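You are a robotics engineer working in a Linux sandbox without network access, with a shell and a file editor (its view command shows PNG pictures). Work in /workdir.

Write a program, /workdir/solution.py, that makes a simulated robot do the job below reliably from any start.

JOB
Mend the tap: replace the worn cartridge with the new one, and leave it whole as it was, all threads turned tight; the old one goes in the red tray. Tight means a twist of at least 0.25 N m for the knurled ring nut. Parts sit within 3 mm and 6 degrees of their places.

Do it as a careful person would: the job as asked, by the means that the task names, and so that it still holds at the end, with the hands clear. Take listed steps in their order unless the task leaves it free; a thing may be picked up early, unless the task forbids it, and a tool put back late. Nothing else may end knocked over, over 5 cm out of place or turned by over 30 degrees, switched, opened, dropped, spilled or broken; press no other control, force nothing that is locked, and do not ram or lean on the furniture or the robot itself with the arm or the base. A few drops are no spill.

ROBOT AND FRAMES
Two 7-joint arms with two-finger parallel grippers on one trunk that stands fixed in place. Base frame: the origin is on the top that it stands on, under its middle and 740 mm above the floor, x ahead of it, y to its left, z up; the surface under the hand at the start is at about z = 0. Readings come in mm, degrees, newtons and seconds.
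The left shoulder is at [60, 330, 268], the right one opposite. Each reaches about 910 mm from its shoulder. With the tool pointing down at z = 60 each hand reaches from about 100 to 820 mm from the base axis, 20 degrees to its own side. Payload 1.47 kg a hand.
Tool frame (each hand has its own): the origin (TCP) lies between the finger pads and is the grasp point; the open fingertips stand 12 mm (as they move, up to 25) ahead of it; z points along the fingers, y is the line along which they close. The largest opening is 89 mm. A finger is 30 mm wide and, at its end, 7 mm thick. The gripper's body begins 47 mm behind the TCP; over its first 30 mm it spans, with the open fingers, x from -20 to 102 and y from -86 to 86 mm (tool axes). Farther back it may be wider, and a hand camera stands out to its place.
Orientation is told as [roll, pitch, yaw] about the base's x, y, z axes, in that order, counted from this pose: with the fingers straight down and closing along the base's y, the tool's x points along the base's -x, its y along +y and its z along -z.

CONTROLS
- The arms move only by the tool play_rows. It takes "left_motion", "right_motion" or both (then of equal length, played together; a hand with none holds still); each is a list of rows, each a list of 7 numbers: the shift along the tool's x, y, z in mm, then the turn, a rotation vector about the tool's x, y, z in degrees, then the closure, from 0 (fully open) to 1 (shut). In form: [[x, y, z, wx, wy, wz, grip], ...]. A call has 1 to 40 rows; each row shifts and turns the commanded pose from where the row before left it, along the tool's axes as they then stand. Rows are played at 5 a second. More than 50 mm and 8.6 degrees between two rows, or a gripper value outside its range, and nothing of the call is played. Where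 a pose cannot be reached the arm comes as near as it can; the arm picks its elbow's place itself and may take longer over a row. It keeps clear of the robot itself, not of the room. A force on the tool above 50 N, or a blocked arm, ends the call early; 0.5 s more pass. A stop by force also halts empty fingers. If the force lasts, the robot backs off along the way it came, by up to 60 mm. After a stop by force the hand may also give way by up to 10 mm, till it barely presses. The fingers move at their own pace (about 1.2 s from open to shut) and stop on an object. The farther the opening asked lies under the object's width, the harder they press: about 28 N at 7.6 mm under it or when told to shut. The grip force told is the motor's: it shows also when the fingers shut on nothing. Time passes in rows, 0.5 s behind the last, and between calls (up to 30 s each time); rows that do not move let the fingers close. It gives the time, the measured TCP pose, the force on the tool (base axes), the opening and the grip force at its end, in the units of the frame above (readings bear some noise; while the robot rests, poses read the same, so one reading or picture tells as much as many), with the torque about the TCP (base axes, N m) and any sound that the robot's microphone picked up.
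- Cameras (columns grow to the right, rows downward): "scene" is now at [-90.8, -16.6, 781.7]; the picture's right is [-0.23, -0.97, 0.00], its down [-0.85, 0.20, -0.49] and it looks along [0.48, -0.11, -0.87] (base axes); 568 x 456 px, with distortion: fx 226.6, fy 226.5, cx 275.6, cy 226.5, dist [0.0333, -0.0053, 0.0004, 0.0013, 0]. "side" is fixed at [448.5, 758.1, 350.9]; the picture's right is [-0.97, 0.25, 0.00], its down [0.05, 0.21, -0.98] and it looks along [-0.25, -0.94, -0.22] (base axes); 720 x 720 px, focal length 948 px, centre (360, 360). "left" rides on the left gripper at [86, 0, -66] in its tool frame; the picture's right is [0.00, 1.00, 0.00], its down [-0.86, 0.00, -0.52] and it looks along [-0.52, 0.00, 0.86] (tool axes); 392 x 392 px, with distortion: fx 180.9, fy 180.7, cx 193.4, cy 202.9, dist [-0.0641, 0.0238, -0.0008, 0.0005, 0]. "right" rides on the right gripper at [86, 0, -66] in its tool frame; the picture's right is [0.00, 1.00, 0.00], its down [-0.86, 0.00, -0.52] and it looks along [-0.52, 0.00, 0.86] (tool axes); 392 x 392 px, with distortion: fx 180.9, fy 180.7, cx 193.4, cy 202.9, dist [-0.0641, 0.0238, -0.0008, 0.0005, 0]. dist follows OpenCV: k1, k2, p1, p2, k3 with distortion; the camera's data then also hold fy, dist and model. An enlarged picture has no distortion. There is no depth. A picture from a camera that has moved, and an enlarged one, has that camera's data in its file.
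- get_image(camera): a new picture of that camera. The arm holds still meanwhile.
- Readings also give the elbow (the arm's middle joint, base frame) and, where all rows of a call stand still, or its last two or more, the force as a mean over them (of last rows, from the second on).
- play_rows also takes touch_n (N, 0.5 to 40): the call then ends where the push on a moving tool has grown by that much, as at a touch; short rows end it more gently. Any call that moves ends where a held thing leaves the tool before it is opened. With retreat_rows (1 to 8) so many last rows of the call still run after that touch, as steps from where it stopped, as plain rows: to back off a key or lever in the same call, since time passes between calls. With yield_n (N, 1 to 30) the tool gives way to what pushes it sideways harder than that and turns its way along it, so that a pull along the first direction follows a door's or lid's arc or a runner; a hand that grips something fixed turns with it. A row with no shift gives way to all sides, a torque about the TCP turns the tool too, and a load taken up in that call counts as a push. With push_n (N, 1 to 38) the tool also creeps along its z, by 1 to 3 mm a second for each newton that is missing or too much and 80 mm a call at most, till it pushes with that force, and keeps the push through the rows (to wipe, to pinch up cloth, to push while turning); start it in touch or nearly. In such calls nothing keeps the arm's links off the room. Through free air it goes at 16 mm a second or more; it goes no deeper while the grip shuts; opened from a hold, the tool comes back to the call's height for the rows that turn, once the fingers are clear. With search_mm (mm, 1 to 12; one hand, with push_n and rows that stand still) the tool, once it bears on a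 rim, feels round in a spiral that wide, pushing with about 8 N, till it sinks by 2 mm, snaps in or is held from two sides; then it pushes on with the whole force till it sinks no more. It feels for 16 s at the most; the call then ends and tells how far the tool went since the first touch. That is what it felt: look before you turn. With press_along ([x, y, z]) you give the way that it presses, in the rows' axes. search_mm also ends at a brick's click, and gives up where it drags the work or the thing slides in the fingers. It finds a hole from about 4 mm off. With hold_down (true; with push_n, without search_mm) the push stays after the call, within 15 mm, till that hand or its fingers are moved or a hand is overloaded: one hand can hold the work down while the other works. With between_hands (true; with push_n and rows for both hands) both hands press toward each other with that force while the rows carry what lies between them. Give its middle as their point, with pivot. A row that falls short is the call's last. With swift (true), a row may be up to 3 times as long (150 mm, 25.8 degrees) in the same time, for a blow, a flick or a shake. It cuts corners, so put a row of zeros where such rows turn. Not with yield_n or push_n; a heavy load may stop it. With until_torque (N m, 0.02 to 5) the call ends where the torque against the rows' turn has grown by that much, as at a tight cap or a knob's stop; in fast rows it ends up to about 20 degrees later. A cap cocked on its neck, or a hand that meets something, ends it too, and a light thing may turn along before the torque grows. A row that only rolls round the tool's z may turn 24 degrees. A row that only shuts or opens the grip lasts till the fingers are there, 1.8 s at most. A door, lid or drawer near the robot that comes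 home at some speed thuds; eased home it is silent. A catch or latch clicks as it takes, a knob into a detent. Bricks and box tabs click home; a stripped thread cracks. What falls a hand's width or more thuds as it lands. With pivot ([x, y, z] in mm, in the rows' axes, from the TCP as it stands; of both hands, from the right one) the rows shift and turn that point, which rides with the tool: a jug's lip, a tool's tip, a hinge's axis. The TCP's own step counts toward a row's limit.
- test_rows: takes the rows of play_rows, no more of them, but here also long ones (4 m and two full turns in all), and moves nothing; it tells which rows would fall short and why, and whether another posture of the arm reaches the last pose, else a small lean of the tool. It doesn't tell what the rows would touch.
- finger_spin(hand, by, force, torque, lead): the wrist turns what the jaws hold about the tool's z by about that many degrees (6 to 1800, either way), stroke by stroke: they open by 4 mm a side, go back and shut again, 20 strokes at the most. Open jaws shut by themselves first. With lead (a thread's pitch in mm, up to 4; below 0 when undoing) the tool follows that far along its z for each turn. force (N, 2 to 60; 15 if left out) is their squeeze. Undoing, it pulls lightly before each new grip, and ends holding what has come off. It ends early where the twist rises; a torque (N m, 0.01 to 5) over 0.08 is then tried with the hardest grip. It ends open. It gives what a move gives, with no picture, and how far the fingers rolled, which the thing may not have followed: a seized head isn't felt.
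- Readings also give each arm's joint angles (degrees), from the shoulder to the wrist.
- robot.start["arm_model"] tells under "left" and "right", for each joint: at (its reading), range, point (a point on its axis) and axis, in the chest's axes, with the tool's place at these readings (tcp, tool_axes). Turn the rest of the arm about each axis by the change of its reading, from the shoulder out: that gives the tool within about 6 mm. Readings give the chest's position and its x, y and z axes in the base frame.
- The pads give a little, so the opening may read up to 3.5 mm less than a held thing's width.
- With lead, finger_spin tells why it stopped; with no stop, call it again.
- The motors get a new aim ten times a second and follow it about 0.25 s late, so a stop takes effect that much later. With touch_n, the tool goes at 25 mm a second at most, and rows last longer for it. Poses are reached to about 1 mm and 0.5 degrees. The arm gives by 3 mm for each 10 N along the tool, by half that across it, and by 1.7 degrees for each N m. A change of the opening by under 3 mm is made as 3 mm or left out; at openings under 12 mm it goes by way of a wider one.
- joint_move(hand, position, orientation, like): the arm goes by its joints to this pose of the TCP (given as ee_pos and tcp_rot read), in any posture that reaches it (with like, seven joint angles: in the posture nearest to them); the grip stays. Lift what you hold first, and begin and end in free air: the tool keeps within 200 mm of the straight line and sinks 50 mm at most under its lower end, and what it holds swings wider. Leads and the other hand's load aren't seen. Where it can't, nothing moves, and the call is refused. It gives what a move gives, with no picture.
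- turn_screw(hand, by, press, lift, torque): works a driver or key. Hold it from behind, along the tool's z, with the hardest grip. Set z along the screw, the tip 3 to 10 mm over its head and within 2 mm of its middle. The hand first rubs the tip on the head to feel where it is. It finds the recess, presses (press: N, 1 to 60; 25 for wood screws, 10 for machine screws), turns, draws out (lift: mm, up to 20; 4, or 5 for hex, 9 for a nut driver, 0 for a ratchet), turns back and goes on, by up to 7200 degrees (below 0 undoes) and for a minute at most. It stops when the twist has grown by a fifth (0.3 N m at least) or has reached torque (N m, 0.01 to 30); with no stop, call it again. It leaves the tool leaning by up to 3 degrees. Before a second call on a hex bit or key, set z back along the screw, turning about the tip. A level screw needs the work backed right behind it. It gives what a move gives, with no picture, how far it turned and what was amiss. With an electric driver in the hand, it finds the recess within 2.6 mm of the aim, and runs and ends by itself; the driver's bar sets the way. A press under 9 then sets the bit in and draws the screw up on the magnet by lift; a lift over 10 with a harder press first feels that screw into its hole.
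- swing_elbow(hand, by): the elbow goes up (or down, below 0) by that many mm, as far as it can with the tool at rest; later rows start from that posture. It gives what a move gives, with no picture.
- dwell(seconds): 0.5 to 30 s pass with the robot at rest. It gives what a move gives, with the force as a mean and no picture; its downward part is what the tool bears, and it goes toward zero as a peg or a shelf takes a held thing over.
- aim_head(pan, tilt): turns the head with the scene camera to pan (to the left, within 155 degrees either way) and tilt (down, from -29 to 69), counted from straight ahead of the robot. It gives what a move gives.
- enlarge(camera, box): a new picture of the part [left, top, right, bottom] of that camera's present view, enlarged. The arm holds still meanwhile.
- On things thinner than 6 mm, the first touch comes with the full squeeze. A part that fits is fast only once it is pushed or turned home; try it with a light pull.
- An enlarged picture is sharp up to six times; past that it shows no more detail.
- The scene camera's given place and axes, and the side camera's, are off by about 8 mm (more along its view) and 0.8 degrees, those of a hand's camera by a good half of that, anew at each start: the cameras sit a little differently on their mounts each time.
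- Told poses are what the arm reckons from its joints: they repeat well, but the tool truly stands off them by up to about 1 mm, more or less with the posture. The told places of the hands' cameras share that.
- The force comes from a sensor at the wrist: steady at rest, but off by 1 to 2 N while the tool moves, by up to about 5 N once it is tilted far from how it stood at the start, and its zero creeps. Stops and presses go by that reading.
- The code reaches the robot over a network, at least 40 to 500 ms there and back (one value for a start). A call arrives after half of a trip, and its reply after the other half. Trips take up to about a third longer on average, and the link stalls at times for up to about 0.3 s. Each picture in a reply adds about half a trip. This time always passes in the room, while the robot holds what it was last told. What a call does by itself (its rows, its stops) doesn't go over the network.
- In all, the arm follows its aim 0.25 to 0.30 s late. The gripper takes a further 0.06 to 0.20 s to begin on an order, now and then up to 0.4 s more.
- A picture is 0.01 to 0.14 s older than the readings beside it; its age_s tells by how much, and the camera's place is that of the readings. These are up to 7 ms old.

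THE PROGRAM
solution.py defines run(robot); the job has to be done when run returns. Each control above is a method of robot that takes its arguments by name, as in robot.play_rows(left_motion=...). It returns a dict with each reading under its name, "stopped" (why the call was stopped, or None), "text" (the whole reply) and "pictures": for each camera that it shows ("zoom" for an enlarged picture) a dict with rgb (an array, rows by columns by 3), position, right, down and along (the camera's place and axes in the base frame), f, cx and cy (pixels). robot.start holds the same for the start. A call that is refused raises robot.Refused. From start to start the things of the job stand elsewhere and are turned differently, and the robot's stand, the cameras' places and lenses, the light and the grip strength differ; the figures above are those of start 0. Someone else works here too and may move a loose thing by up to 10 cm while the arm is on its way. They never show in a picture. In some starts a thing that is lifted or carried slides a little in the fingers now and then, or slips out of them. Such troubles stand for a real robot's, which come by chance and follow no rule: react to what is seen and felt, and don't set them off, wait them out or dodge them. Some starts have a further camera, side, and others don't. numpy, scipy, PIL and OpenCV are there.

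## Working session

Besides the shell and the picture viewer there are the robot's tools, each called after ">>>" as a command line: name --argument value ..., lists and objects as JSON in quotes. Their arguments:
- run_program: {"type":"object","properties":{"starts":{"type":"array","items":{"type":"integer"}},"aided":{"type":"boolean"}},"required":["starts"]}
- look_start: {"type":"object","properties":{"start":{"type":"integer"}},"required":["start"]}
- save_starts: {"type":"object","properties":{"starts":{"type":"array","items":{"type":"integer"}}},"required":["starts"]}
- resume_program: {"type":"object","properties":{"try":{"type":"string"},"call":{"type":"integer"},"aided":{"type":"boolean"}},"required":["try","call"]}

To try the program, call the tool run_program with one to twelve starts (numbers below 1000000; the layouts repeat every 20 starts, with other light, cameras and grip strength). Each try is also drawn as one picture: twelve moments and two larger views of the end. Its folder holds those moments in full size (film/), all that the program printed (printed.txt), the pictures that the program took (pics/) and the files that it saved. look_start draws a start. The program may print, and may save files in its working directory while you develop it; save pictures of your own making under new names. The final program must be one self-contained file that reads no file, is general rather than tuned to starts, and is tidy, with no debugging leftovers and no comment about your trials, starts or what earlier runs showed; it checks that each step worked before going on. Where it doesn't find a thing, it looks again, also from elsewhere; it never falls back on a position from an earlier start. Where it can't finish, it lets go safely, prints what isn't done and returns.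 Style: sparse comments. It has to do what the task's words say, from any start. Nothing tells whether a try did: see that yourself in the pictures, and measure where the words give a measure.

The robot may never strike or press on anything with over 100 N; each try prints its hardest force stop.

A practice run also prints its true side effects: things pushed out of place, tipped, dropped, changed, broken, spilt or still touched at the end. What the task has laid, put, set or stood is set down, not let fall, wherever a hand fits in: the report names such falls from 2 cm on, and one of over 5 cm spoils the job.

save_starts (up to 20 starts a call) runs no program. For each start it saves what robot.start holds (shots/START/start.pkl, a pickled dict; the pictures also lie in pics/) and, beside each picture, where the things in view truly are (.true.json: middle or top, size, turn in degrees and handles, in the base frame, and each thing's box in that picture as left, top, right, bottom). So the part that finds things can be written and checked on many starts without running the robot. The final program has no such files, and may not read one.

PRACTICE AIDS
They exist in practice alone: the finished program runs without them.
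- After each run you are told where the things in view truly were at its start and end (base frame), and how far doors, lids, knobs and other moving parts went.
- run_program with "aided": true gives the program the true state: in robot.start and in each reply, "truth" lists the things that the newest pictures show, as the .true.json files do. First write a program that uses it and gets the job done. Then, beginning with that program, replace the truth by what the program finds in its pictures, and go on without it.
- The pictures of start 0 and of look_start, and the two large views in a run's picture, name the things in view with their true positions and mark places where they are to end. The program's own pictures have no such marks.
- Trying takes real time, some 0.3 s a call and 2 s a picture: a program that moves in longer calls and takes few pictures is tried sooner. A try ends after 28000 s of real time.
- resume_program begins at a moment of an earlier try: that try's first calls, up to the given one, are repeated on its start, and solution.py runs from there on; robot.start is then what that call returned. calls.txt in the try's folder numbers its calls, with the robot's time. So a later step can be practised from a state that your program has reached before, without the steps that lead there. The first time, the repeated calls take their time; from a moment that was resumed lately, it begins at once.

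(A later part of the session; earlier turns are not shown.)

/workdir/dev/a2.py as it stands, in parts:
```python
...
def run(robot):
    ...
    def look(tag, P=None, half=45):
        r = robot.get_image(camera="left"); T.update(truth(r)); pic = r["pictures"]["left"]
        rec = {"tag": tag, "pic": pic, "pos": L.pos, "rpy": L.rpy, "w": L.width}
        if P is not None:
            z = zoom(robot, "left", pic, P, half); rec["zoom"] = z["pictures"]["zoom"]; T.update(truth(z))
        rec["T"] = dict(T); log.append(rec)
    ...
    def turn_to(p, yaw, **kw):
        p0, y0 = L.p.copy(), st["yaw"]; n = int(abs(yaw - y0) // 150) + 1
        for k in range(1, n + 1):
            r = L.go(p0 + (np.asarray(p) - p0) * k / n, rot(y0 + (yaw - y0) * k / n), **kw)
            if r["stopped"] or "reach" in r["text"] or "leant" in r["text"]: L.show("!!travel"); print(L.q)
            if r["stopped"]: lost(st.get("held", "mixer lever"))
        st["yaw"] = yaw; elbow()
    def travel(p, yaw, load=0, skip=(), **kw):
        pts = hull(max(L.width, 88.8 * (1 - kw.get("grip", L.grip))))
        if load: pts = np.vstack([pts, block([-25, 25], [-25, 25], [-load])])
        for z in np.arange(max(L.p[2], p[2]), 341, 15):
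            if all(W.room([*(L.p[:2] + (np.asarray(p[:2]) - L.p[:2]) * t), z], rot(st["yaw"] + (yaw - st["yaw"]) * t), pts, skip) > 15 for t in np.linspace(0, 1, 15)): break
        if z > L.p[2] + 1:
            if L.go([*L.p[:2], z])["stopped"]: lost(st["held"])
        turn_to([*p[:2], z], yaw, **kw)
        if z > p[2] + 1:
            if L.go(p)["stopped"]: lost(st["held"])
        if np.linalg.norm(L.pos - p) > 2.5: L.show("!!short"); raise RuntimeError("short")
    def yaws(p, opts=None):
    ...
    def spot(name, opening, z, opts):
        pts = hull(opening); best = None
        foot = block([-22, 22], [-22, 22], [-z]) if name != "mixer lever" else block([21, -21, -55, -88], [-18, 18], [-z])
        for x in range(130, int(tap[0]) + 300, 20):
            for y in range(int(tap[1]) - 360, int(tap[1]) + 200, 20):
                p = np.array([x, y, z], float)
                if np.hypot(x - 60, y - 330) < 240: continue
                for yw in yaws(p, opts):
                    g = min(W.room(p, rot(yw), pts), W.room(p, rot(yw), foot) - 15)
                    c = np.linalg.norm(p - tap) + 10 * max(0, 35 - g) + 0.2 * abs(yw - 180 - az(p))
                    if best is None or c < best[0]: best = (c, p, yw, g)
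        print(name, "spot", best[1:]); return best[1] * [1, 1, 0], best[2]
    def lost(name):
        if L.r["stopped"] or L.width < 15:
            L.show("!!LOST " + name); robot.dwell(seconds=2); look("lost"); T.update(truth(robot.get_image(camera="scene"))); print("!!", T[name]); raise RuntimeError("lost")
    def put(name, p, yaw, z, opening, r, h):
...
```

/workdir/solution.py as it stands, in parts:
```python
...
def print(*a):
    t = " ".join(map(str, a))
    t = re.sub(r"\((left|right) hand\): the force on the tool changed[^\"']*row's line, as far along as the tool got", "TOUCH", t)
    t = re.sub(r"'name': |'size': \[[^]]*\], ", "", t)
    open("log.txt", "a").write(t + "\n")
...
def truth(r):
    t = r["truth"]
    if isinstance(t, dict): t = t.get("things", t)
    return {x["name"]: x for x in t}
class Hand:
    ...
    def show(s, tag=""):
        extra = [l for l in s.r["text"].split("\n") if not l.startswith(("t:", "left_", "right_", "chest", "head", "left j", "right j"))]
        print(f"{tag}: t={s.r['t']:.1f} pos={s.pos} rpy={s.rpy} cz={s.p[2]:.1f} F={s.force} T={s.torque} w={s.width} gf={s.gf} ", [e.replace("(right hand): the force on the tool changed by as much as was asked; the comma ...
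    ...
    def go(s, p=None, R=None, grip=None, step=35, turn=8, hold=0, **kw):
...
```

```bash
cd /workdir; python3 - <<'E'
s=open('dev/a2.py').read()
s=s.replace('''        if z > L.p[2] + 1:
            if L.go([*L.p[:2], z])["stopped"]: lost(st["held"])
        turn_to([*p[:2], z], yaw, **kw)
        if z > p[2] + 1:
            if L.go(p)["stopped"]: lost(st["held"])
        if np.linalg.norm(L.pos - p) > 2.5: L.show("!!short"); raise RuntimeError("short")''','''        step = 14 if load else 35
        if z > L.p[2] + 1:
            if L.go([*L.p[:2], z], step=step)["stopped"]: lost(st["held"])
        turn_to([*p[:2], z], yaw, step=step, **kw)
        if z > p[2] + 1:
            if L.go(p, step=step)["stopped"]: lost(st["held"])
        if np.linalg.norm(L.pos - p) > 2.5:
            L.show("!!short"); print(L.q, L.r["left_elbow"]); L.go(hold=3); L.show("!!short2")
            if np.linalg.norm(L.pos - p) > 6: raise RuntimeError("short")''')
s=s.replace("if np.hypot(x - 60, y - 330) < 240: continue","if np.hypot(x - 60, y - 330) < 240 or np.hypot(x, y) < 190 or y > tap[1] + 60: continue")
s=s.replace('''L.show("!!LOST " + name); robot.dwell(seconds=2); look("lost");''','''L.show("!!LOST " + name); print("!!", truth(robot.get_image(camera="left")).get(name)); robot.dwell(seconds=2); look("lost");''')
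open('dev/a3.py','w').write(s)
E
./mk dev/world.py dev/a3.py; python3 -c "import ast;ast.parse(open('solution.py').read())"
```

```text
(no output)
```

>>> run_program --starts '[11,13,14,16,17,18,19,20,21,23,27,8]' --aided true

```text
start 11: the program ran to its end; ended at 580 s after 393 calls; force stops 0; side effects: none; picture: runs/016_start11/film.png
truly, at the start (base frame, mm): new cartridge middle [353.0, 4.0, 39.0], turned -16.0 degrees; chrome dome middle [270.0, 100.0, 122.0], turned -90.0 degrees; mixer lever middle [236.0, 100.0, 158.0], turned -90.0 degrees; worn cartridge middle [268.0, 100.0, 121.0], turned -90.0 degrees; scrap top [339.0, -123.0, 4.0], turned 143.0 degrees; leaflet middle [536.0, 139.0, 133.0], turned -90.0 degrees; red tray middle [339.0, -123.0, 13.0], turned 143.0 degrees
truly, at the end (base frame, mm): new cartridge middle [268.0, 100.0, 121.0], turned -90.0 degrees; chrome dome middle [270.0, 100.0, 122.0], turned -101.0 degrees; mixer lever middle [237.0, 101.0, 158.0], turned -91.0 degrees; worn cartridge middle [341.0, -124.0, 43.0], turned 22.0 degrees; scrap top [339.0, -123.0, 4.0], turned 143.0 degrees; leaflet middle [536.0, 139.0, 133.0], turned -90.0 degrees; red tray middle [339.0, -123.0, 13.0], turned 143.0 degrees

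start 13: the program ran to its end; ended at 604 s after 387 calls; force stops 0; side effects: none; picture: runs/016_start13/film.png
truly, at the start (base frame, mm): new cartridge middle [346.0, -12.0, 39.0], turned -111.0 degrees; chrome dome middle [270.0, 100.0, 122.0], turned -90.0 degrees; mixer lever middle [236.0, 100.0, 158.0], turned -90.0 degrees; scrap top [188.0, -111.0, 4.0], turned -136.0 degrees; leaflet middle [495.0, 218.0, 133.0], turned -86.0 degrees; red tray middle [188.0, -111.0, 13.0], turned -136.0 degrees
truly, at the end (base frame, mm): new cartridge middle [269.0, 100.0, 121.0], turned -90.0 degrees; chrome dome middle [270.0, 100.0, 122.0], turned -110.0 degrees; mixer lever middle [236.0, 100.0, 158.0], turned -90.0 degrees; worn cartridge middle [188.0, -112.0, 43.0], turned 11.0 degrees; scrap top [188.0, -111.0, 4.0], turned -136.0 degrees; leaflet middle [495.0, 218.0, 133.0], turned -86.0 degrees; red tray middle [188.0, -111.0, 13.0], turned -136.0 degrees

start 14: the program ran to its end; ended at 355 s after 274 calls; force stops 0; side effects: none; picture: runs/016_start14/film.png
truly, at the start (base frame, mm): new cartridge middle [231.0, 4.0, 39.0], turned 93.0 degrees; chrome dome middle [220.0, 150.0, 122.0], turned -90.0 degrees; mixer lever middle [186.0, 150.0, 158.0], turned -90.0 degrees; worn cartridge middle [218.0, 150.0, 121.0], turned -90.0 degrees; scrap top [129.0, -37.0, 4.0], turned -2.0 degrees; leaflet middle [487.0, 345.0, 133.0], turned -111.0 degrees; red tray middle [129.0, -37.0, 13.0], turned -2.0 degrees
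truly, at the end (base frame, mm): new cartridge middle [219.0, 150.0, 122.0], turned -84.0 degrees; knurled ring nut middle [432.0, 17.0, 9.0], turned 18.0 degrees; chrome dome middle [291.0, -90.0, 17.0], turned -150.0 degrees; mixer lever middle [368.0, 39.0, 14.0], turned 150.0 degrees; worn cartridge middle [130.0, -38.0, 43.0], turned 33.0 degrees; scrap top [129.0, -37.0, 4.0], turned -2.0 degrees; red tray middle [129.0, -37.0, 13.0], turned -2.0 degrees; leaflet middle [487.0, 345.0, 133.0], turned -111.0 degrees

start 16: the program ran to its end; ended at 597 s after 395 calls; force stops 0; side effects: none; picture: runs/016_start16/film.png
truly, at the start (base frame, mm): new cartridge middle [344.0, 221.0, 39.0], turned 32.0 degrees; chrome dome middle [220.0, 150.0, 122.0], turned -90.0 degrees; mixer lever middle [186.0, 150.0, 158.0], turned -90.0 degrees; worn cartridge middle [218.0, 150.0, 121.0], turned -90.0 degrees; scrap top [271.0, -38.0, 4.0], turned 109.0 degrees; leaflet middle [504.0, 164.0, 133.0], turned -97.0 degrees; contact glue tube middle [540.0, 660.0, 75.0], turned -99.0 degrees; red tray middle [271.0, -38.0, 13.0], turned 109.0 degrees
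truly, at the end (base frame, mm): new cartridge middle [219.0, 150.0, 121.0], turned -89.0 degrees; chrome dome middle [220.0, 150.0, 122.0], turned -90.0 degrees; mixer lever middle [186.0, 150.0, 158.0], turned -90.0 degrees; worn cartridge middle [272.0, -40.0, 43.0], turned 22.0 degrees; scrap top [271.0, -38.0, 4.0], turned 109.0 degrees; leaflet middle [504.0, 164.0, 133.0], turned -97.0 degrees; red tray middle [271.0, -38.0, 13.0], turned 109.0 degrees

start 17: the program ran to its end; ended at 721 s after 452 calls; force stops 0; side effects: none; picture: runs/016_start17/film.png
truly, at the start (base frame, mm): new cartridge middle [256.0, -1.0, 39.0], turned -72.0 degrees; chrome dome middle [170.0, 150.0, 122.0], turned -90.0 degrees; mixer lever middle [136.0, 150.0, 158.0], turned -90.0 degrees; worn cartridge middle [168.0, 150.0, 121.0], turned -90.0 degrees; scrap top [104.0, -128.0, 4.0], turned -153.0 degrees; leaflet middle [426.0, 158.0, 133.0], turned -82.0 degrees
truly, at the end (base frame, mm): new cartridge middle [169.0, 150.0, 121.0], turned -91.0 degrees; chrome dome middle [170.0, 150.0, 122.0], turned -91.0 degrees; mixer lever middle [136.0, 150.0, 158.0], turned -90.0 degrees; worn cartridge middle [105.0, -129.0, 43.0], turned 10.0 degrees; scrap top [104.0, -128.0, 4.0], turned -153.0 degrees; leaflet middle [426.0, 158.0, 133.0], turned -82.0 degrees; red tray middle [104.0, -128.0, 13.0], turned -153.0 degrees

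start 18: the program ran to its end; ended at 573 s after 397 calls; force stops 0; side effects: none; picture: runs/016_start18/film.png
truly, at the start (base frame, mm): new cartridge middle [285.0, 145.0, 39.0], turned 39.0 degrees; chrome dome middle [170.0, 150.0, 122.0], turned -90.0 degrees; mixer lever middle [136.0, 150.0, 158.0], turned -90.0 degrees; scrap top [151.0, -81.0, 4.0], turned 59.0 degrees; leaflet middle [467.0, 330.0, 133.0], turned -78.0 degrees; red tray middle [151.0, -81.0, 13.0], turned 59.0 degrees
truly, at the end (base frame, mm): new cartridge middle [169.0, 150.0, 121.0], turned -91.0 degrees; chrome dome middle [170.0, 150.0, 122.0], turned -89.0 degrees; mixer lever middle [136.0, 150.0, 158.0], turned -90.0 degrees; worn cartridge middle [151.0, -83.0, 43.0], turned 10.0 degrees; scrap top [151.0, -81.0, 4.0], turned 59.0 degrees; red tray middle [151.0, -81.0, 13.0], turned 59.0 degrees; leaflet middle [467.0, 330.0, 133.0], turned -78.0 degrees

start 19: the program ran to its end; ended at 273 s after 167 calls; force stops 0; side effects: tp nut is still touched; picture: runs/016_start19/film.png
truly, at the start (base frame, mm): new cartridge middle [358.0, -27.0, 39.0], turned 163.0 degrees; chrome dome middle [270.0, 100.0, 122.0], turned -90.0 degrees; mixer lever middle [236.0, 100.0, 158.0], turned -90.0 degrees; worn cartridge middle [268.0, 100.0, 121.0], turned -90.0 degrees; scrap top [241.0, -130.0, 4.0], turned -61.0 degrees; red tray middle [241.0, -130.0, 13.0], turned -61.0 degrees; leaflet middle [561.0, 158.0, 133.0], turned -88.0 degrees
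truly, at the end (base frame, mm): new cartridge middle [358.0, -27.0, 39.0], turned 163.0 degrees; knurled ring nut middle [489.0, -162.0, 22.0], turned 178.0 degrees; chrome dome middle [391.0, -120.0, 17.0], turned -150.0 degrees; mixer lever middle [390.0, 152.0, 14.0], turned 180.0 degrees; worn cartridge middle [269.0, 100.0, 121.0], turned -90.0 degrees; scrap top [241.0, -130.0, 4.0], turned -61.0 degrees; red tray middle [241.0, -130.0, 13.0], turned -61.0 degrees; leaflet middle [561.0, 158.0, 133.0], turned -88.0 degrees

start 20: the program ran to its end; ended at 661 s after 417 calls; force stops 0; side effects: none; picture: runs/016_start20/film.png
truly, at the start (base frame, mm): new cartridge middle [206.0, 86.0, 39.0], turned -69.0 degrees; chrome dome middle [320.0, 50.0, 122.0], turned -90.0 degrees; mixer lever middle [286.0, 50.0, 158.0], turned -90.0 degrees; worn cartridge middle [318.0, 50.0, 121.0], turned -90.0 degrees; scrap top [225.0, -128.0, 4.0], turned 38.0 degrees; leaflet middle [570.0, 41.0, 133.0], turned -90.0 degrees; red tray middle [225.0, -128.0, 13.0], turned 38.0 degrees
truly, at the end (base frame, mm): new cartridge middle [318.0, 50.0, 121.0], turned -91.0 degrees; chrome dome middle [320.0, 50.0, 122.0], turned -108.0 degrees; mixer lever middle [286.0, 50.0, 158.0], turned -89.0 degrees; worn cartridge middle [227.0, -130.0, 43.0], turned 12.0 degrees; scrap top [225.0, -128.0, 4.0], turned 38.0 degrees; leaflet middle [570.0, 41.0, 133.0], turned -90.0 degrees; red tray middle [225.0, -128.0, 13.0], turned 38.0 degrees

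start 21: the program ran to its end; ended at 235 s after 172 calls; force stops 0; side effects: tp worn is still touched; picture: runs/016_start21/film.png
truly, at the start (base frame, mm): new cartridge middle [393.0, 35.0, 39.0], turned 47.0 degrees; chrome dome middle [220.0, 150.0, 122.0], turned -90.0 degrees; mixer lever middle [186.0, 150.0, 158.0], turned -90.0 degrees; worn cartridge middle [218.0, 150.0, 121.0], turned -90.0 degrees; scrap top [271.0, -191.0, 4.0], turned -107.0 degrees; leaflet middle [462.0, 320.0, 133.0], turned -106.0 degrees; red tray middle [271.0, -191.0, 13.0], turned -107.0 degrees
truly, at the end (base frame, mm): new cartridge middle [393.0, 35.0, 39.0], turned 47.0 degrees; knurled ring nut middle [147.0, -129.0, 9.0], turned -68.0 degrees; chrome dome middle [350.0, -50.0, 17.0], turned -180.0 degrees; mixer lever middle [197.0, -30.0, 14.0], turned -90.0 degrees; worn cartridge middle [219.0, 151.0, 122.0], turned -89.0 degrees; scrap top [271.0, -191.0, 4.0], turned -107.0 degrees; leaflet middle [462.0, 320.0, 133.0], turned -106.0 degrees; red tray middle [271.0, -191.0, 13.0], turned -107.0 degrees

start 23: the program ran to its end; ended at 258 s after 179 calls; force stops 0; side effects: tp nut is still touched; picture: runs/016_start23/film.png
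truly, at the start (base frame, mm): new cartridge middle [249.0, 61.0, 39.0], turned -167.0 degrees; chrome dome middle [170.0, 150.0, 122.0], turned -90.0 degrees; mixer lever middle [136.0, 150.0, 158.0], turned -90.0 degrees; worn cartridge middle [168.0, 150.0, 121.0], turned -90.0 degrees; scrap top [257.0, -53.0, 4.0], turned -102.0 degrees; leaflet middle [445.0, 312.0, 133.0], turned -70.0 degrees; contact glue tube middle [490.0, 660.0, 75.0], turned -99.0 degrees; red tray middle [257.0, -53.0, 13.0], turned -102.0 degrees
truly, at the end (base frame, mm): new cartridge middle [249.0, 61.0, 39.0], turned -167.0 degrees; knurled ring nut middle [132.0, -120.0, 188.0], turned -85.0 degrees; chrome dome middle [392.0, -9.0, 17.0], turned -90.0 degrees; mixer lever middle [309.0, 158.0, 14.0], turned 0.0 degrees; worn cartridge middle [168.0, 150.0, 121.0], turned -90.0 degrees; scrap top [257.0, -53.0, 4.0], turned -102.0 degrees; red tray middle [257.0, -53.0, 13.0], turned -102.0 degrees

start 27: the program ran to its end; ended at 255 s after 179 calls; force stops 0; side effects: tp worn is still touched; picture: runs/016_start27/film.png
truly, at the start (base frame, mm): new cartridge middle [267.0, 181.0, 39.0], turned -100.0 degrees; chrome dome middle [170.0, 150.0, 122.0], turned -90.0 degrees; mixer lever middle [136.0, 150.0, 158.0], turned -90.0 degrees; worn cartridge middle [168.0, 150.0, 121.0], turned -90.0 degrees; scrap top [52.0, -175.0, 4.0], turned -61.0 degrees; leaflet middle [504.0, 131.0, 133.0], turned -88.0 degrees; contact glue tube middle [490.0, 660.0, 75.0], turned -99.0 degrees
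truly, at the end (base frame, mm): new cartridge middle [267.0, 181.0, 39.0], turned -100.0 degrees; knurled ring nut middle [289.0, -90.0, 9.0], turned -130.0 degrees; chrome dome middle [189.0, -30.0, 17.0], turned 120.0 degrees; mixer lever middle [294.0, 42.0, 14.0], turned -30.0 degrees; worn cartridge middle [168.0, 150.0, 152.0], turned -90.0 degrees; scrap top [52.0, -175.0, 4.0], turned -61.0 degrees; leaflet middle [504.0, 131.0, 133.0], turned -88.0 degrees; red tray middle [52.0, -175.0, 13.0], turned -61.0 degrees

start 8: the program ran to its end; ended at 592 s after 431 calls; force stops 0; side effects: none; picture: runs/016_start8/film.png
truly, at the start (base frame, mm): new cartridge middle [165.0, 116.0, 39.0], turned -72.0 degrees; chrome dome middle [270.0, 250.0, 122.0], turned -90.0 degrees; mixer lever middle [236.0, 250.0, 158.0], turned -90.0 degrees; worn cartridge middle [268.0, 250.0, 121.0], turned -90.0 degrees; scrap top [357.0, 55.0, 4.0], turned -83.0 degrees; leaflet middle [511.0, 395.0, 133.0], turned -87.0 degrees; red tray middle [357.0, 55.0, 13.0], turned -83.0 degrees
truly, at the end (base frame, mm): new cartridge middle [268.0, 250.0, 121.0], turned -91.0 degrees; chrome dome middle [270.0, 250.0, 122.0], turned -90.0 degrees; mixer lever middle [236.0, 250.0, 158.0], turned -90.0 degrees; worn cartridge middle [358.0, 55.0, 43.0], turned 16.0 degrees; scrap top [357.0, 55.0, 4.0], turned -83.0 degrees; leaflet middle [511.0, 395.0, 133.0], turned -87.0 degrees; red tray middle [357.0, 55.0, 13.0], turned -83.0 degrees
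```

```bash
cd /workdir; for s in 14 19 21 23 27; do echo "== $s"; grep -A3 "!!" runs/016_start$s/log.txt | cut -c1-420 | head -14; done; echo; for s in 11 13 16 17 18 20 8; do echo "== $s"; grep "!!" runs/016_start$s/log.txt | cut -c1-300 | head; done
```

```text
== 14
!!short: t=230.2 pos=[449.8   8.9  33.8] rpy=[  0.    0.5 149.8] cz=38.0 F=[-0.2  0.1 -1.2] T=[-0.02 -0.02  0.01] w=44.8 gf=27.2  
[ 28.5  24.2  11.1 120.9  -8.1  35.   15.1] [202.1, 240.9, 513.8]
!!short2: t=231.6 pos=[449.6   9.1  33.6] rpy=[  0.    0.5 149.8] cz=38.0 F=[-0.2  0.  -1.2] T=[-0.01 -0.02  0.01] w=44.8 gf=27.3  
knurled ring nut: in hand [ 0.4  -0.11 19.6 ] yaw -9 tilt 1 44.8
  down at 23.9 expected 24
   {'knurled ring nut', 'centre': [449.0, 8.0, 9.0], 'yaw': 51.0, 'tilt': 0, 'foot_top_z': [0.0, 18.0]}
--
!!LOST knurled ring nut: t=352.0 pos=[449.6   7.5  60.7] rpy=[ -0.3   0.2 139.9] cz=60.7 F=[-0.3 -0.1 -0.4] T=[ 0.01 -0.04  0.  ] w=23.0 gf=1.6  ['stopped in row 1 (left hand): the held thing left the tool; the commanded pose is now the measured one']
!! {'knurled ring nut', 'centre': [432.0, 17.0, 9.0], 'yaw': 18.0, 'tilt': 0, 'foot_top_z': [0.0, 18.0]}
!! {'knurled ring nut', 'centre': [432.0, 17.0, 9.0], 'yaw': 18.0, 'tilt': 0, 'foot_top_z': [0.0, 18.0]}
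!!EXC ost(st["held"])
                                                  ~~~~^^^^^^^^^^^^
  File "solution.py", line 198, in lost
    L.show("!!LOST " + name); print("!!", truth(robot.get_image(camera="left")).get(name)); robot.dwell(seconds=2); look("lost"); T.update(truth(robot.get_image(camera="scene"))); print("!!", T[name]); raise RuntimeError("lost")
== 19
!!short: t=271.6 pos=[ 488.5 -161.8   32.3] rpy=[ -0.2   0.1 119.5] cz=38.0 F=[ 0.4  0.1 -0.8] T=[-0.02  0.03 -0.01] w=44.1 gf=26.7  
[ 30.9  52.2  26.2  77.2 -25.1  56.2   1.8] [271.0, 176.0, 410.0]
!!short2: t=273.2 pos=[ 488.5 -161.6   32.4] rpy=[ -0.2   0.1 119.5] cz=38.0 F=[ 0.5  0.2 -0.9] T=[-0.02  0.05 -0.01] w=44.1 gf=27.2  
!!EXC ll last):
  File "solution.py", line 243, in run
    p, yw = spot(name, 64, 24, range(0, 330, 30)); put(name, p, yw, 24, 64, 22, 18)
                                                   ~~~^^^^^^^^^^^^^^^^^^^^^^^^^^^^^
== 21
!!short: t=223.2 pos=[ 147.8 -128.4   33. ] rpy=[ 0.   0.1 29.6] cz=38.0 F=[-0.2  0.1 -0.8] T=[-0.01 -0.03  0.01] w=44.9 gf=27.3  
[ 64.4  19.2  14.4 129.2  -8.6  32.4 -65. ] [110.9, 194.0, 528.0]
!!short2: t=224.6 pos=[ 147.8 -128.3   33.2] rpy=[ 0.   0.1 29.7] cz=38.0 F=[ 0.   0.1 -0.9] T=[-0.02 -0.01  0.01] w=44.9 gf=27.0  
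knurled ring nut: in hand [ 1.91  0.29 20.2 ] yaw -9 tilt 0 44.9
  down at 24.1 expected 24
   {'knurled ring nut', 'centre': [147.0, -129.0, 9.0], 'yaw': -68.0, 'tilt': 0, 'foot_top_z': [0.0, 18.0]}
!!short: t=233.9 pos=[219.8 149.3 169.3] rpy=[-0.3  0.   6.5] cz=200.0 F=[-1.3 -0.6  3.5] T=[-0.05  0.01  0.  ] w=42.5 gf=0.0  
[  53.3  -46.2   -4.8  164.2   -3.8   61.7 -121.8] [-41.0, 473.0, 509.0]
!!short2: t=235.3 pos=[219.9 149.6 169.3] rpy=[ 0.  -0.1  6.4] cz=200.0 F=[-0.5 -1.2  3. ] T=[0.   0.03 0.  ] w=42.2 gf=0.0  
!!EXC Traceback (most recent call last):
  File "solution.py", line 245, in run
    st["held"] = name; travel(tap + up(200), front, grip=1 - 40 / 88.8); look("before old", tap + up(130), 45); L.go(tap + up(149), step=15, touch_n=6); zero = L.force.copy(); L.jaw(0, 2); look("seated old", L.pos + up(-25), 50)
                       ~~~~~~^^^^^^^^^^^^^^^^^^^^^^^^^^^^^^^^^^^^^^^^^^
== 23
!!travel: t=255.8 pos=[ 131.3 -121.5  200.8] rpy=[ 0.1  0.  45.9] cz=207.0 F=[-0.1 -0.1 -0.9] T=[ 0.   -0.03  0.01] w=45.0 gf=27.2  ['left hand out of reach, approached as far as the arm can: row 10 (row 10: the arm would meet the other arm; short by 14.0 mm and 8.0 degrees)']
[ 52.5  -0.8  28.4 122.3   0.5  58.4 -53.4]
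!!short: t=256.6 pos=[ 131.6 -121.4  198.1] rpy=[ 0.1  0.  46. ] cz=38.0 F=[ 0.   0.  -0.9] T=[-0.01 -0.01  0.01] w=45.0 gf=27.6  ['left hand out of reach, approached as far as the arm can: row 1 (row 1: the arm would meet the other arm; short by 11.0 mm and 0.0 degrees)']
[ 52.5  -0.5  28.4 122.6   0.3  57.9 -53.3] [66.9, 280.1, 561.0]
!!short2: t=258.0 pos=[ 131.6 -121.4  198.1] rpy=[ 0.1  0.  46. ] cz=38.0 F=[-0.1 -0.1 -0.9] T=[-0.01 -0.02  0.01] w=45.0 gf=27.0  
!!EXC ll last):
  File "solution.py", line 243, in run
    p, yw = spot(name, 64, 24, range(0, 330, 30)); put(name, p, yw, 24, 64, 22, 18)
                                                   ~~~^^^^^^^^^^^^^^^^^^^^^^^^^^^^^
== 27
!!short: t=223.8 pos=[289.3 -90.8  33.6] rpy=[  0.   0. 120.] cz=38.0 F=[-0.3  0.3 -0.6] T=[-0.05 -0.03 -0.02] w=44.8 gf=27.1  
[ 36.4  22.4  24.8 126.1 -16.4  34.5  13.2] [172.1, 220.0, 521.2]
!!short2: t=225.2 pos=[288.9 -90.8  33.3] rpy=[  0.   0. 120.] cz=38.0 F=[-0.5  0.4 -0.6] T=[-0.05 -0.07 -0.02] w=44.8 gf=27.1  
knurled ring nut: in hand [ 0.22  0.01 20.3 ] yaw -161 tilt 0 44.8
  down at 23.7 expected 24
   {'knurled ring nut', 'centre': [289.0, -90.0, 9.0], 'yaw': -130.0, 'tilt': 0, 'foot_top_z': [0.0, 18.0]}
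--
!!LOST worn cartridge: t=251.8 pos=[169.8 150.6 196.1] rpy=[-0.1 -0.3 -0.4] cz=200.0 F=[ 0.1 -0.1 -9.4] T=[-0.12 -0.08 -0.02] w=10.8 gf=27.9  
!! {'worn cartridge', 'centre': [168.0, 150.0, 152.0], 'yaw': -90.0, 'tilt': 1, 'foot_top_z': [113.0, 191.0]}
!! {'worn cartridge', 'centre': [168.0, 150.0, 152.0], 'yaw': -90.0, 'tilt': 1, 'foot_top_z': [113.0, 192.0]}
!!EXC ettap(118)
                                                             ~~~~^^^^^^
  File "solution.py", line 198, in lost
    L.show("!!LOST " + name); print("!!", truth(robot.get_image(camera="left")).get(name)); robot.dwell(seconds=2); look("lost"); T.update(truth(robot.get_image(camera="scene"))); print("!!", T[name]); raise RuntimeError("lost")

== 11
!!short: t=227.1 pos=[ 468.3 -180.4   32.9] rpy=[ -0.3   0.1 149.8] cz=38.0 F=[-0.5  0.7 -0.2] T=[-0.09 -0.07  0.02] w=44.8 gf=27.5  
!!short2: t=228.6 pos=[ 468.5 -180.8   33.8] rpy=[ -0.2   0.1 149.8] cz=38.0 F=[-0.3  0.7 -0.4] T=[-0.1  -0.06  0.01] w=44.8 gf=27.4  
!!short: t=342.5 pos=[ 466.4 -181.3   86.4] rpy=[  0.1   0.  129.8] cz=84.0 F=[-0.6  0.2  0.8] T=[-0.03 -0.11 -0.01] w=63.7 gf=0.0  
!!short2: t=344.0 pos=[ 466.4 -180.5   85.5] rpy=[  0.1   0.  129.8] cz=84.0 F=[-0.3  0.4  0.4] T=[-0.05 -0.07  0.  ] w=63.7 gf=0.1  
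!!short: t=471.3 pos=[ 194.5 -179.3   85.8] rpy=[  0.1  -0.1 101.2] cz=86.0 F=[-0.1  0.1  0.6] T=[-0.02 -0.01 -0.01] w=70.5 gf=0.0  
!!short2: t=472.8 pos=[ 194.6 -179.3   86.2] rpy=[  0.1  -0.1 101.2] cz=86.0 F=[-0.3  0.2  0.7] T=[-0.03 -0.06  0.  ] w=70.5 gf=0.1  
== 13
!!short: t=248.6 pos=[ 267.4 -220.4   32.4] rpy=[ -0.1  -0.1 119.6] cz=38.0 F=[-0.6 -0.5 -0.3] T=[ 0.06 -0.11  0.02] w=44.9 gf=27.0  
!!short2: t=250.2 pos=[ 267.4 -220.4   32.9] rpy=[  0.   -0.1 119.6] cz=38.0 F=[-0.6 -0.6 -0.6] T=[ 0.09 -0.1   0.01] w=44.9 gf=27.4  
!!short: t=498.8 pos=[513.1 -77.5  86. ] rpy=[  0.    0.1 110.6] cz=86.0 F=[-0.2 -0.1  0.8] T=[ 0.   -0.04  0.02] w=70.3 gf=0.0  
!!short2: t=500.3 pos=[512.7 -77.4  85.9] rpy=[  0.    0.  110.6] cz=86.0 F=[-0.4 -0.1  0.5] T=[ 0.   -0.06  0.02] w=70.3 gf=0.0  
== 16
!!short: t=70.8 pos=[ 167.1 -128.    36.7] rpy=[  0.    0.  179.7] cz=37.0 F=[-0.1  0.3 -1.1] T=[-0.04 -0.02  0.  ] w=41.7 gf=28.0  
!!short2: t=72.3 pos=[ 167.  -127.8   36.7] rpy=[  0.    0.  179.7] cz=37.0 F=[ 0.   0.2 -0.5] T=[-0.03 -0.01  0.  ] w=41.7 gf=27.8  
!!short: t=236.3 pos=[328.9  90.9  33.6] rpy=[ 0.3  0.3 -0.2] cz=38.0 F=[-0.1  0.1 -0.5] T=[-0.01  0.    0.01] w=44.9 gf=27.0  
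!!short2: t=237.9 pos=[329.   90.7  34. ] rpy=[ 0.3  0.3 -0.2] cz=38.0 F=[ 0.4 -0.1 -0.5] T=[0.01 0.06 0.01] w=44.9 gf=27.3  
!!short: t=492.9 pos=[ 375.4 -148.7   86. ] rpy=[  0.1  -0.1 121. ] cz=86.0 F=[-0.4 -0.4  0.3] T=[ 0.07 -0.05  0.02] w=70.4 gf=0.0  
!!short2: t=494.4 pos=[ 375.1 -148.7   86. ] rpy=[  0.1  -0.1 121. ] cz=86.0 F=[-0.4 -0.5  0.5] T=[ 0.09 -0.05  0.02] w=70.0 gf=0.1  
== 17
!!short: t=249.0 pos=[189.   -9.7  33.1] rpy=[ 0.3  0.3 30.1] cz=38.0 F=[-0.2  0.  -0.6] T=[ 0.01 -0.04  0.  ] w=44.7 gf=27.1  
!!short2: t=250.6 pos=[189.   -9.9  33.6] rpy=[ 0.2  0.4 30.1] cz=38.0 F=[-0.1 -0.2 -0.7] T=[ 0.02 -0.03  0.  ] w=44.7 gf=27.0  
!!short: t=604.2 pos=[ 394.9 -147.9   87. ] rpy=[  0.1   0.2 120.4] cz=86.0 F=[-0.2 -0.5  0.4] T=[ 0.08 -0.03  0.  ] w=70.5 gf=0.0  
!!short2: t=605.8 pos=[ 394.5 -147.5   86.5] rpy=[  0.1   0.2 120.4] cz=86.0 F=[-0.5 -0.3  0.2] T=[ 0.06 -0.07  0.01] w=70.5 gf=0.0  
!!MOVED mixer lever [ 271.75 -150.01    0.  ] [ 310.21 -117.85    0.  ]
== 18
!!short: t=236.4 pos=[349.1  89.8  32.4] rpy=[ -0.2  -0.3 149.6] cz=38.0 F=[ 0.1  0.3 -0.2] T=[-0.06  0.01  0.01] w=43.5 gf=27.4  
!!short2: t=237.9 pos=[349.1  89.7  32.8] rpy=[ -0.2  -0.3 149.6] cz=38.0 F=[0.3 0.3 0. ] T=[-0.07  0.04  0.01] w=43.5 gf=27.2  
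!!short: t=468.6 pos=[311.8 -88.2  86.1] rpy=[  0.1   0.  120.8] cz=86.0 F=[0.1 0.4 0.5] T=[-0.06  0.01  0.  ] w=70.0 gf=0.0  
!!short2: t=470.0 pos=[311.8 -88.3  86.5] rpy=[  0.1   0.1 120.7] cz=86.0 F=[0.4 0.2 0.5] T=[-0.03  0.06  0.  ] w=70.0 gf=0.0  
== 20
!!short: t=255.2 pos=[ 428.8 -249.3   32.1] rpy=[-0.1 -0.2 90. ] cz=38.0 F=[-0.4 -0.3 -0.6] T=[ 0.04 -0.05  0.  ] w=44.8 gf=27.4  
!!short2: t=256.8 pos=[ 429.  -249.3   32.6] rpy=[-0.1 -0.1 90. ] cz=38.0 F=[-0.2 -0.2 -0.7] T=[ 0.03 -0.03  0.  ] w=44.8 gf=27.5  
!!short: t=545.3 pos=[ 295.5 -271.8   85.5] rpy=[ -0.1  -0.1 111.1] cz=86.0 F=[ 0.1 -0.1  0.4] T=[ 0.02  0.01 -0.02] w=70.3 gf=0.1  
!!short2: t=546.9 pos=[ 295.4 -271.8   85.9] rpy=[ -0.1  -0.1 111.1] cz=86.0 F=[ 0.  -0.2  0.6] T=[ 0.03 -0.01 -0.02] w=70.3 gf=0.0  
== 8
!!short: t=247.2 pos=[290.2 -90.4  32.1] rpy=[ 0.   0.  89.9] cz=38.0 F=[-0.4  0.6 -0.5] T=[-0.1  -0.05 -0.01] w=43.7 gf=27.1  
!!short2: t=248.6 pos=[290.  -90.2  32.3] rpy=[ 0.   0.  89.9] cz=38.0 F=[-0.4  0.4 -0.5] T=[-0.07 -0.05 -0.01] w=43.7 gf=28.1  
!!short: t=353.6 pos=[292.3 -91.8  87.1] rpy=[  0.1   0.4 120.1] cz=84.0 F=[-0.3 -0.2  0.5] T=[ 0.02 -0.06  0.  ] w=64.5 gf=0.0  
!!short2: t=355.0 pos=[292.4 -91.3  86.7] rpy=[  0.1   0.4 120.1] cz=84.0 F=[-0.2  0.2  0.4] T=[-0.04 -0.03  0.  ] w=64.5 gf=0.0  
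```

```bash
cd /workdir; grep -h "in hand" runs/016_start*/log.txt | awk '{print}' | sed 's/  */ /g' | awk -F'in hand' '{print $1, $2}' | sort | awk '{k=$1 $2; if(k!=p){printf "\n%s %s: ", $1,$2; p=k}; s=$0; sub(/^[^[]*/,"",s); gsub(/tilt 0/,"",s); printf "%s; ", s}' | cut -c1-3000
```

```text
chrome dome:: [ 0. 0. 25.9] yaw -180  50.4; [ 0.2 -0.6 24.6] yaw 180  50.8; [ 0.2 0.2 24.4] yaw -180 ; [ 0.3 -0.2 23.4] yaw 180  50.4; [ 0.4 -1.5 26.6] yaw -179  50.4 27.3; [ 0.54 -1.47 26.3 ] yaw 180  50.4 27.8; [ 0.6 -0.3 26.6] yaw -180 ; [ 0.7 -0.2 27. ] yaw -180 ; [ 0.78 -1.26 25.6 ] yaw 180  50.8; [ 0.79 0.23 25.1 ] yaw -180  50.8; [ 0.89 0.05 26. ] yaw -180  50.4 27.8; [ 0.9 0.2 26.5] yaw 180  50.3; [ 0.92 -0.39 21.1 ] yaw -180  50.4; [ 1.3 -0. 25.8] yaw 180 ; [ 1.3 -0.8 26. ] yaw 180 ; [ 1.3 0.4 27.3] yaw 158  52.1; [ 1.5 -0.3 25.9] yaw -180  50.5; [ 2.32 0.63 26.4 ] yaw 159  52.1 27.7; [-0. -0.8 26. ] yaw 180 ; [-0.11 0.4 26. ] yaw 180  50.7; [-0.2 0. 25.8] yaw 180 ; [-0.2 0.6 26. ] yaw -180 ; [-0.2 0.6 26.3] yaw 180 ; [-0.2 1.2 26.8] yaw -180  50.7; [-0.3 -0.1 27.3] yaw 180  50.4; [-0.3 0.1 26.4] yaw -180 ; [-0.33 -0.42 26.3 ] yaw -180  50.3 27.4; [-0.34 0.38 26. ] yaw -180  50.8; [-0.4 0.2 26.1] yaw -180  50.3; [-0.47 -1.19 25.7 ] yaw -180  50.4; [-0.9 -0.4 26.2] yaw -180 ; [-1.06 -0.96 24.7 ] yaw -180  50.6; [-1.1 -0.19 26. ] yaw 158  52.2 27.5; [-1.2 0. 25.4] yaw 158  52.2; [-1.5 0.4 27.3] yaw -180  50.8; [-1.7 -0.1 26.4] yaw -180 ; [-1.9 -0.3 26.6] yaw 169  52.4; [-2.43 -0.02 26.3 ] yaw 169  52.4 27.0; 
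knurled ring: [ 0. 0.3 21. ] yaw -172  44.9; [ 0.06 -0.7 26. ] yaw 0  43.5 27.0; [ 0.08 0.35 21. ] yaw 0 ; [ 0.12 0.19 20. ] yaw -8 tilt 1; [ 0.22 0.01 20.3 ] yaw -161  44.8; [ 0.22 0.01 24.4 ] yaw -41  44.8 27.5; [ 0.24 -0.38 19.2 ] yaw 121 ; [ 0.34 0.21 19. ] yaw 148 tilt 1; [ 0.34 0.24 24.7 ] yaw 140  44.7; [ 0.37 -0.39 20.9 ] yaw -161 ; [ 0.4 -0.11 19.6 ] yaw -9 tilt 1 44.8; [ 0.49 -0.11 25.9 ] yaw -152  44.0 27.1; [ 0.66 0.64 24.8 ] yaw 178  44.0; [ 0.7 -0. 19.6] yaw -11  44.8; [ 0.77 -0.11 20.3 ] yaw -8 ; [ 0.8 -0.32 23.8 ] yaw -41 tilt 1 44.8; [ 0.83 -0.2 20.9 ] yaw -172 ; [ 0.85 -0.01 24.3 ] yaw 2  43.9 27.6; [ 0.86 -0.05 26. ] yaw -151  44.0; [ 0.99 0.09 25.3 ] yaw 10  44.8 27.6; [ 1.22 -0.05 19.5 ] yaw -12 ; [ 1.23 0.16 25.4 ] yaw 10  44.8; [ 1.91 0.29 20.2 ] yaw -9  44.9; [-0.09 0.05 26.9 ] yaw 90 tilt 1 43.7; [-0.15 0.37 21.2 ] yaw -161 tilt 1; [-0.2 -1. 19.3] yaw 120  43.7; [-0.24 -0.21 20.8 ] yaw 0  43.5; [-0.28 -0.15 24.3 ] yaw 178  44.0 27.9; [-0.3 -1.2 24.7] yaw 140  44.7 27.3; [-0.34 -1.01 27.1 ] yaw 90  43.7 27.7; [-0.37 -0.35 24.2 ] yaw 2  43.9; [-0.49 -0.41 20.4 ] yaw -41 ; [-0.49 -0.9 21.1 ] yaw -171 ; [-0.51 0.62 20.7 ] yaw -8 ; [-0.55 0.15 19.9 ] yaw -8  44.9; [-0.82 -0.59 20.6 ] yaw -161  44.7; [-0.83 -0.44 20.8 ] yaw -172  44.8; 
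mixer lever:: [ 0.08 -0.68 26.4 ] yaw -180 tilt 2 41.6; [ 0.1 -0. 23.4] yaw -180 ; [ 0.2 -0.4 22.7] yaw 180 ; [ 0.2 -1. 23.6] yaw 180 ; [ 0.25 -0.61 22.2 ] yaw 180  41.6; [ 0.37 -0.39 22.8 ] yaw -180  41.4; [ 0.37 -0.39 22.8 ] yaw -180  41.6; [ 0.49 0.48 23.6 ] yaw 179  41.6 27.2; [ 0.5 -0.4 23.2] yaw 180  41.6; [ 0.5 -0.5 24.1] yaw 180  41.6 28.0; [ 0.5 0.21 24.3 ] yaw 179  41.6; [ 0.6 0. 23.2] yaw 180  41.6; [ 0.8 -0.2 23.2] yaw -180 ; [ 1.5 0.2 23.7] yaw -180  41.7; [ 1.7 -0. 23.9] yaw -180 ; [ 1.8 -1.1 22.6] yaw -180  41.5; [-0.1 -0.4 22.5] yaw 180 ; [-0.1 0. 23.2] yaw 180 ; [-0.1 0. 23.6] yaw -178  41.6; [-0.1 0.2 22.8] yaw -180  41.7; [-0.25 -0.55 24.1 ] yaw -180  41.6; [-0.3 0.1 22.6] yaw 180 ; [-0.4 0.3 23.9] yaw -180  41.7 27.0; [-0.44 0.2 24.6 ] yaw 179  41.4 27.2; [-0.5 0.3 23.3] yaw -180  41.7; [-0.51 -0.31 24.5 ] yaw -180  41.6; [-0.59 -1.92 23.8 ] yaw -178  41.6 27.7; [-0.7 -0.7 22.8] yaw -180  41.6; [-0.7 0.3 23.3] yaw -180 ; [-0.74 0.49 24.2 ] yaw -180  41.6 27.6; [-0.79 -0.8 24.2 ] yaw 180  41.4; [-0.8 -0.6 24.4] yaw -180 ; [-0.8 -0.7 23.4] yaw 180  41.5; [-0.9 -0.5 21.8] yaw 180 ; [-0.95 -0.73 24.5 ] yaw -179  41.6 27.1; [-1. -0.3 23.8] yaw -180 ; [-1.13 0.02 24.6 ] yaw 180  41.6; [-1.7 -0.4 24.8] yaw -180  41.6; 
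new cartridge:: [ 0. 0. 66.8] yaw 4  22.1 27.7; [ 0.24 -0.03 66.8 ] yaw -18  21.6 27.6; [ 0.26 0.3 66.5 ] yaw -69  21.5 27.8; [ 0.35 -0.24 65.9 ] yaw -11  21.6; [ 0.61 0.19 66.4 ] yaw -69  21.5; [ 0.64 0.41 66.8 ] yaw -56  21.9; [ 0.81 -0.34 66.9 ] yaw -103  21.3; [ 0.85 0.17 67. ] yaw -56  21.9 28.4; [ 1.25 -0.62 66.3 ] yaw -11  21.6 28.4; [ 1.41 0.48 66.9 ] yaw -151  22.1; [ 1.49 -0.9 66.9 ] yaw -102  21.3 28.2; [ 1.63 -0.47 66.2 ] yaw -102  21.6; [ 1.89 0.15 66.8 ] yaw -151  22.1 28.3; [ 2.23 -0.59 66.1 ] yaw -102  21.6 27.9; [-0.33 -0.55 66.7 ] yaw 9  21.8; [-0.54 -0.28 66.6 ] yaw -18  21.6; 
worn cartridge:: [ 0.05 -1.01 67.5 ] yaw -34 ; [ 0.25 -0.8 67.1 ] yaw -7 ; [ 0.26 -1.32 66.8 ] yaw 0 ; [ 0.45 -0.78 67.8 ] yaw -7  21.8; [ 0.69 -0.57 66.9 ] yaw -8 tilt 1; [ 0.86 -0.47 66.4 ] yaw -8 tilt 1 21.6; [ 0.87 0.33 67.8 ] yaw -8 tilt 1; [ 1.45 -0.1 67.8 ] yaw -8 tilt 1 21.5; [-0.07 -0.17 68.6 ] yaw -7 ; [-0.54 -0.85 66.5 ] yaw 0  22.1; [-0.73 -0.09 66.9 ] yaw -7  21.6; [-0.73 -0.25 67. ] yaw -8 tilt 1 21.4; [-0.75 -1.65 66.8 ] yaw -34  22.1; [-0.86 0.42 67.9 ] yaw -0  22.0; [-0.96 0.41 66.6 ] yaw -8 tilt 1; [-1.14 0.27 66.8 ] yaw -0 ; 
```

```bash
cd /workdir; tail -22 runs/016_start21/calls.txt | cut -c1-260; grep -n "undo\|elbow" runs/016_start21/log.txt | cut -c1-200; echo; grep -n -B1 -A3 "pull old" runs/016_start27/log.txt | cut -c1-330;  grep -h "pull old" runs/016_*/log.txt | cut -c1-200
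```

```text
151 204.9 s play_rows
152 207.6 s play_rows
153 208.8 s play_rows
154 208.9 s get_image
155 210.8 s play_rows
156 212.8 s get_image
157 212.9 s enlarge
158 214.0 s play_rows
159 217.0 s play_rows
160 220.0 s play_rows
161 223.2 s play_rows
162 224.6 s play_rows
163 224.7 s get_image
164 224.8 s enlarge
165 227.1 s play_rows
166 228.7 s play_rows
167 229.9 s play_rows
168 230.0 s get_image
169 230.1 s enlarge
170 231.5 s play_rows
171 233.9 s play_rows
172 235.3 s play_rows
4:  elbow 70 -> 37 [  59.3  -29.2  -11.8  126.8   -5.8   81.9 -110.2] [-0.1 -0.2  0.1]
5:  elbow -80 -> -42 [ 37.9 -49.1   8.7 156.8   6.9  72.1  -6.8] [-0.1  0.   0.3]
6:  elbow -171 -> -65 [ 32.1 -49.7  13.4 156.6  10.7  72.8 109.2] [ 0.  -0.1 -0.1]
21:undo 0 [ 1.4 -1.1  0.1] [ 0.   -0.06 -0.05] [-5.1  1.4  2.2] [-1.3 -5.1 -5.4] 0.1 44.9 69.0 [109.0, 127.0] False
22:undo 1 [-1.2  1.5  2.1] [ 0.05  0.24 -0.04] [-5.7  1.8  2.6] [-1.3 -6.8 -5.7] 0.1 45.2 69.0 [109.0, 127.0] False
23:undo 2 [-1.4  0.6  0.3] [ 0.01 -0.04 -0.04] [-2.  -2.7  0.1] [-5.4  1.2 -0.1] 0.1 43.5 69.0 [109.0, 127.0] False
24:undo 3 [-0.4  0.2  0.4] [ 0.   -0.08 -0.05] [-4.8 -1.8  2.6] [-3.3 -4.  -2.6] 0.0 44.9 69.0 [109.0, 127.0] False
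25:undo 4 [0.2 0.1 0.3] [ 0.    0.   -0.04] [-4.8 -3.   2.1] [-2.2 -6.6 -5.7] 0.0 44.9 69.0 [109.0, 127.0] False
26:undo 5 [0.2 0.  0.3] [ 0.03 -0.01 -0.04] [-4.4 -2.7  2.7] [-1.7 -5.9 -5.4] 0.1 43.5 152.0 [112.0, 130.0] False
27:undo 6 [ 0.2 -0.1  0.4] [ 0.01 -0.01 -0.05] [-3.6 -3.6  0.2] [-3.2 -4.2 -1.4] 1.3 44.9 -48.0 [114.0, 132.0] False
28:undo 7 [ 0.   0.  -0.1] [ 0.03 -0.03  0.01] [-3.7 -3.8  0.1] [-3.6 -5.1 -1. ] 1.7 44.9 113.0 [114.0, 132.0] False

35-   {'knurled ring nut', 'centre': [289.0, -90.0, 9.0], 'yaw': -130.0, 'tilt': 0, 'foot_top_z': [0.0, 18.0]}
36:pull old k=5 peak=10.5 moved=8.1: t=249.7 pos=[170.5 149.6 156.9] rpy=[ 0.  -0.3 -0.4] cz=159.8 F=[ 0.5  0.7 -8.9] T=[ 0.01 -0.06  0.  ] w=22.0 gf=27.7  
37-!!LOST worn cartridge: t=251.8 pos=[169.8 150.6 196.1] rpy=[-0.1 -0.3 -0.4] cz=200.0 F=[ 0.1 -0.1 -9.4] T=[-0.12 -0.08 -0.02] w=10.8 gf=27.9  
38-!! {'worn cartridge', 'centre': [168.0, 150.0, 152.0], 'yaw': -90.0, 'tilt': 1, 'foot_top_z': [113.0, 191.0]}
39-!! {'worn cartridge', 'centre': [168.0, 150.0, 152.0], 'yaw': -90.0, 'tilt': 1, 'foot_top_z': [113.0, 192.0]}
pull old k=5 peak=7.9 moved=8.6: t=255.2 pos=[271.3 100.8 156.9] rpy=[0.1 0.1 7.2] cz=159.8 F=[-0.7  0.2 -7.2] T=[-0.14 -0.07  0.  ] w=21.6 gf=28.0  
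pull old k=5 peak=6.9 moved=8.6: t=276.7 pos=[269.7  99.8 157.9] rpy=[ 0.1 -0.1  7.4] cz=159.8 F=[ 0.3  0.1 -6.5] T=[-0.02 -0.04  0.02] w=21.4 gf=27.6  
pull old k=6 peak=11.3 moved=10.1: t=256.2 pos=[220.5 150.3 160.1] rpy=[ 0.2 -0.1  6.7] cz=161.6 F=[-0.3  0.2 -9.7] T=[-0.04 -0.05  0.  ] w=21.8 gf=27.7  
pull old k=6 peak=12.8 moved=8.3: t=263.4 pos=[218.9 150.3 157.1] rpy=[ 0.2 -0.2  6.6] cz=161.6 F=[  1.    1.3 -12.2] T=[0.03 0.   0.02] w=21.6 gf=28.1  
pull old k=7 peak=15.8 moved=8.7: t=280.4 pos=[170.2 149.4 157.4] rpy=[ 0.6  0.1 -0.1] cz=163.4 F=[ -1.2   2.1 -13.7] T=[0.16 0.01 0.  ] w=22.1 gf=28.1  
pull old k=6 peak=10.1 moved=9.5: t=264.5 pos=[169.4 150.4 158.6] rpy=[ 0.1 -0.1  0.3] cz=161.6 F=[ 0.2  0.3 -9.3] T=[-0.05  0.    0.  ] w=22.0 gf=28.1  
pull old k=6 peak=12.5 moved=8.8: t=286.9 pos=[320.6  50.  158.4] rpy=[-0.1 -0.2  7.7] cz=161.6 F=[  0.    0.  -11.9] T=[-0.04 -0.05 -0.01] w=21.5 gf=28.4  
pull old k=5 peak=10.5 moved=8.1: t=249.7 pos=[170.5 149.6 156.9] rpy=[ 0.  -0.3 -0.4] cz=159.8 F=[ 0.5  0.7 -8.9] T=[ 0.01 -0.06  0.  ] w=22.0 gf=27.7  
pull old k=7 peak=15.3 moved=8.5: t=272.4 pos=[270.4 250.1 157.4] rpy=[ 0.2  0.3 34.1] cz=163.4 F=[ -2.9   0.9 -13.2] T=[ 0.    0.06 -0.01] w=22.1 gf=28.3  
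```

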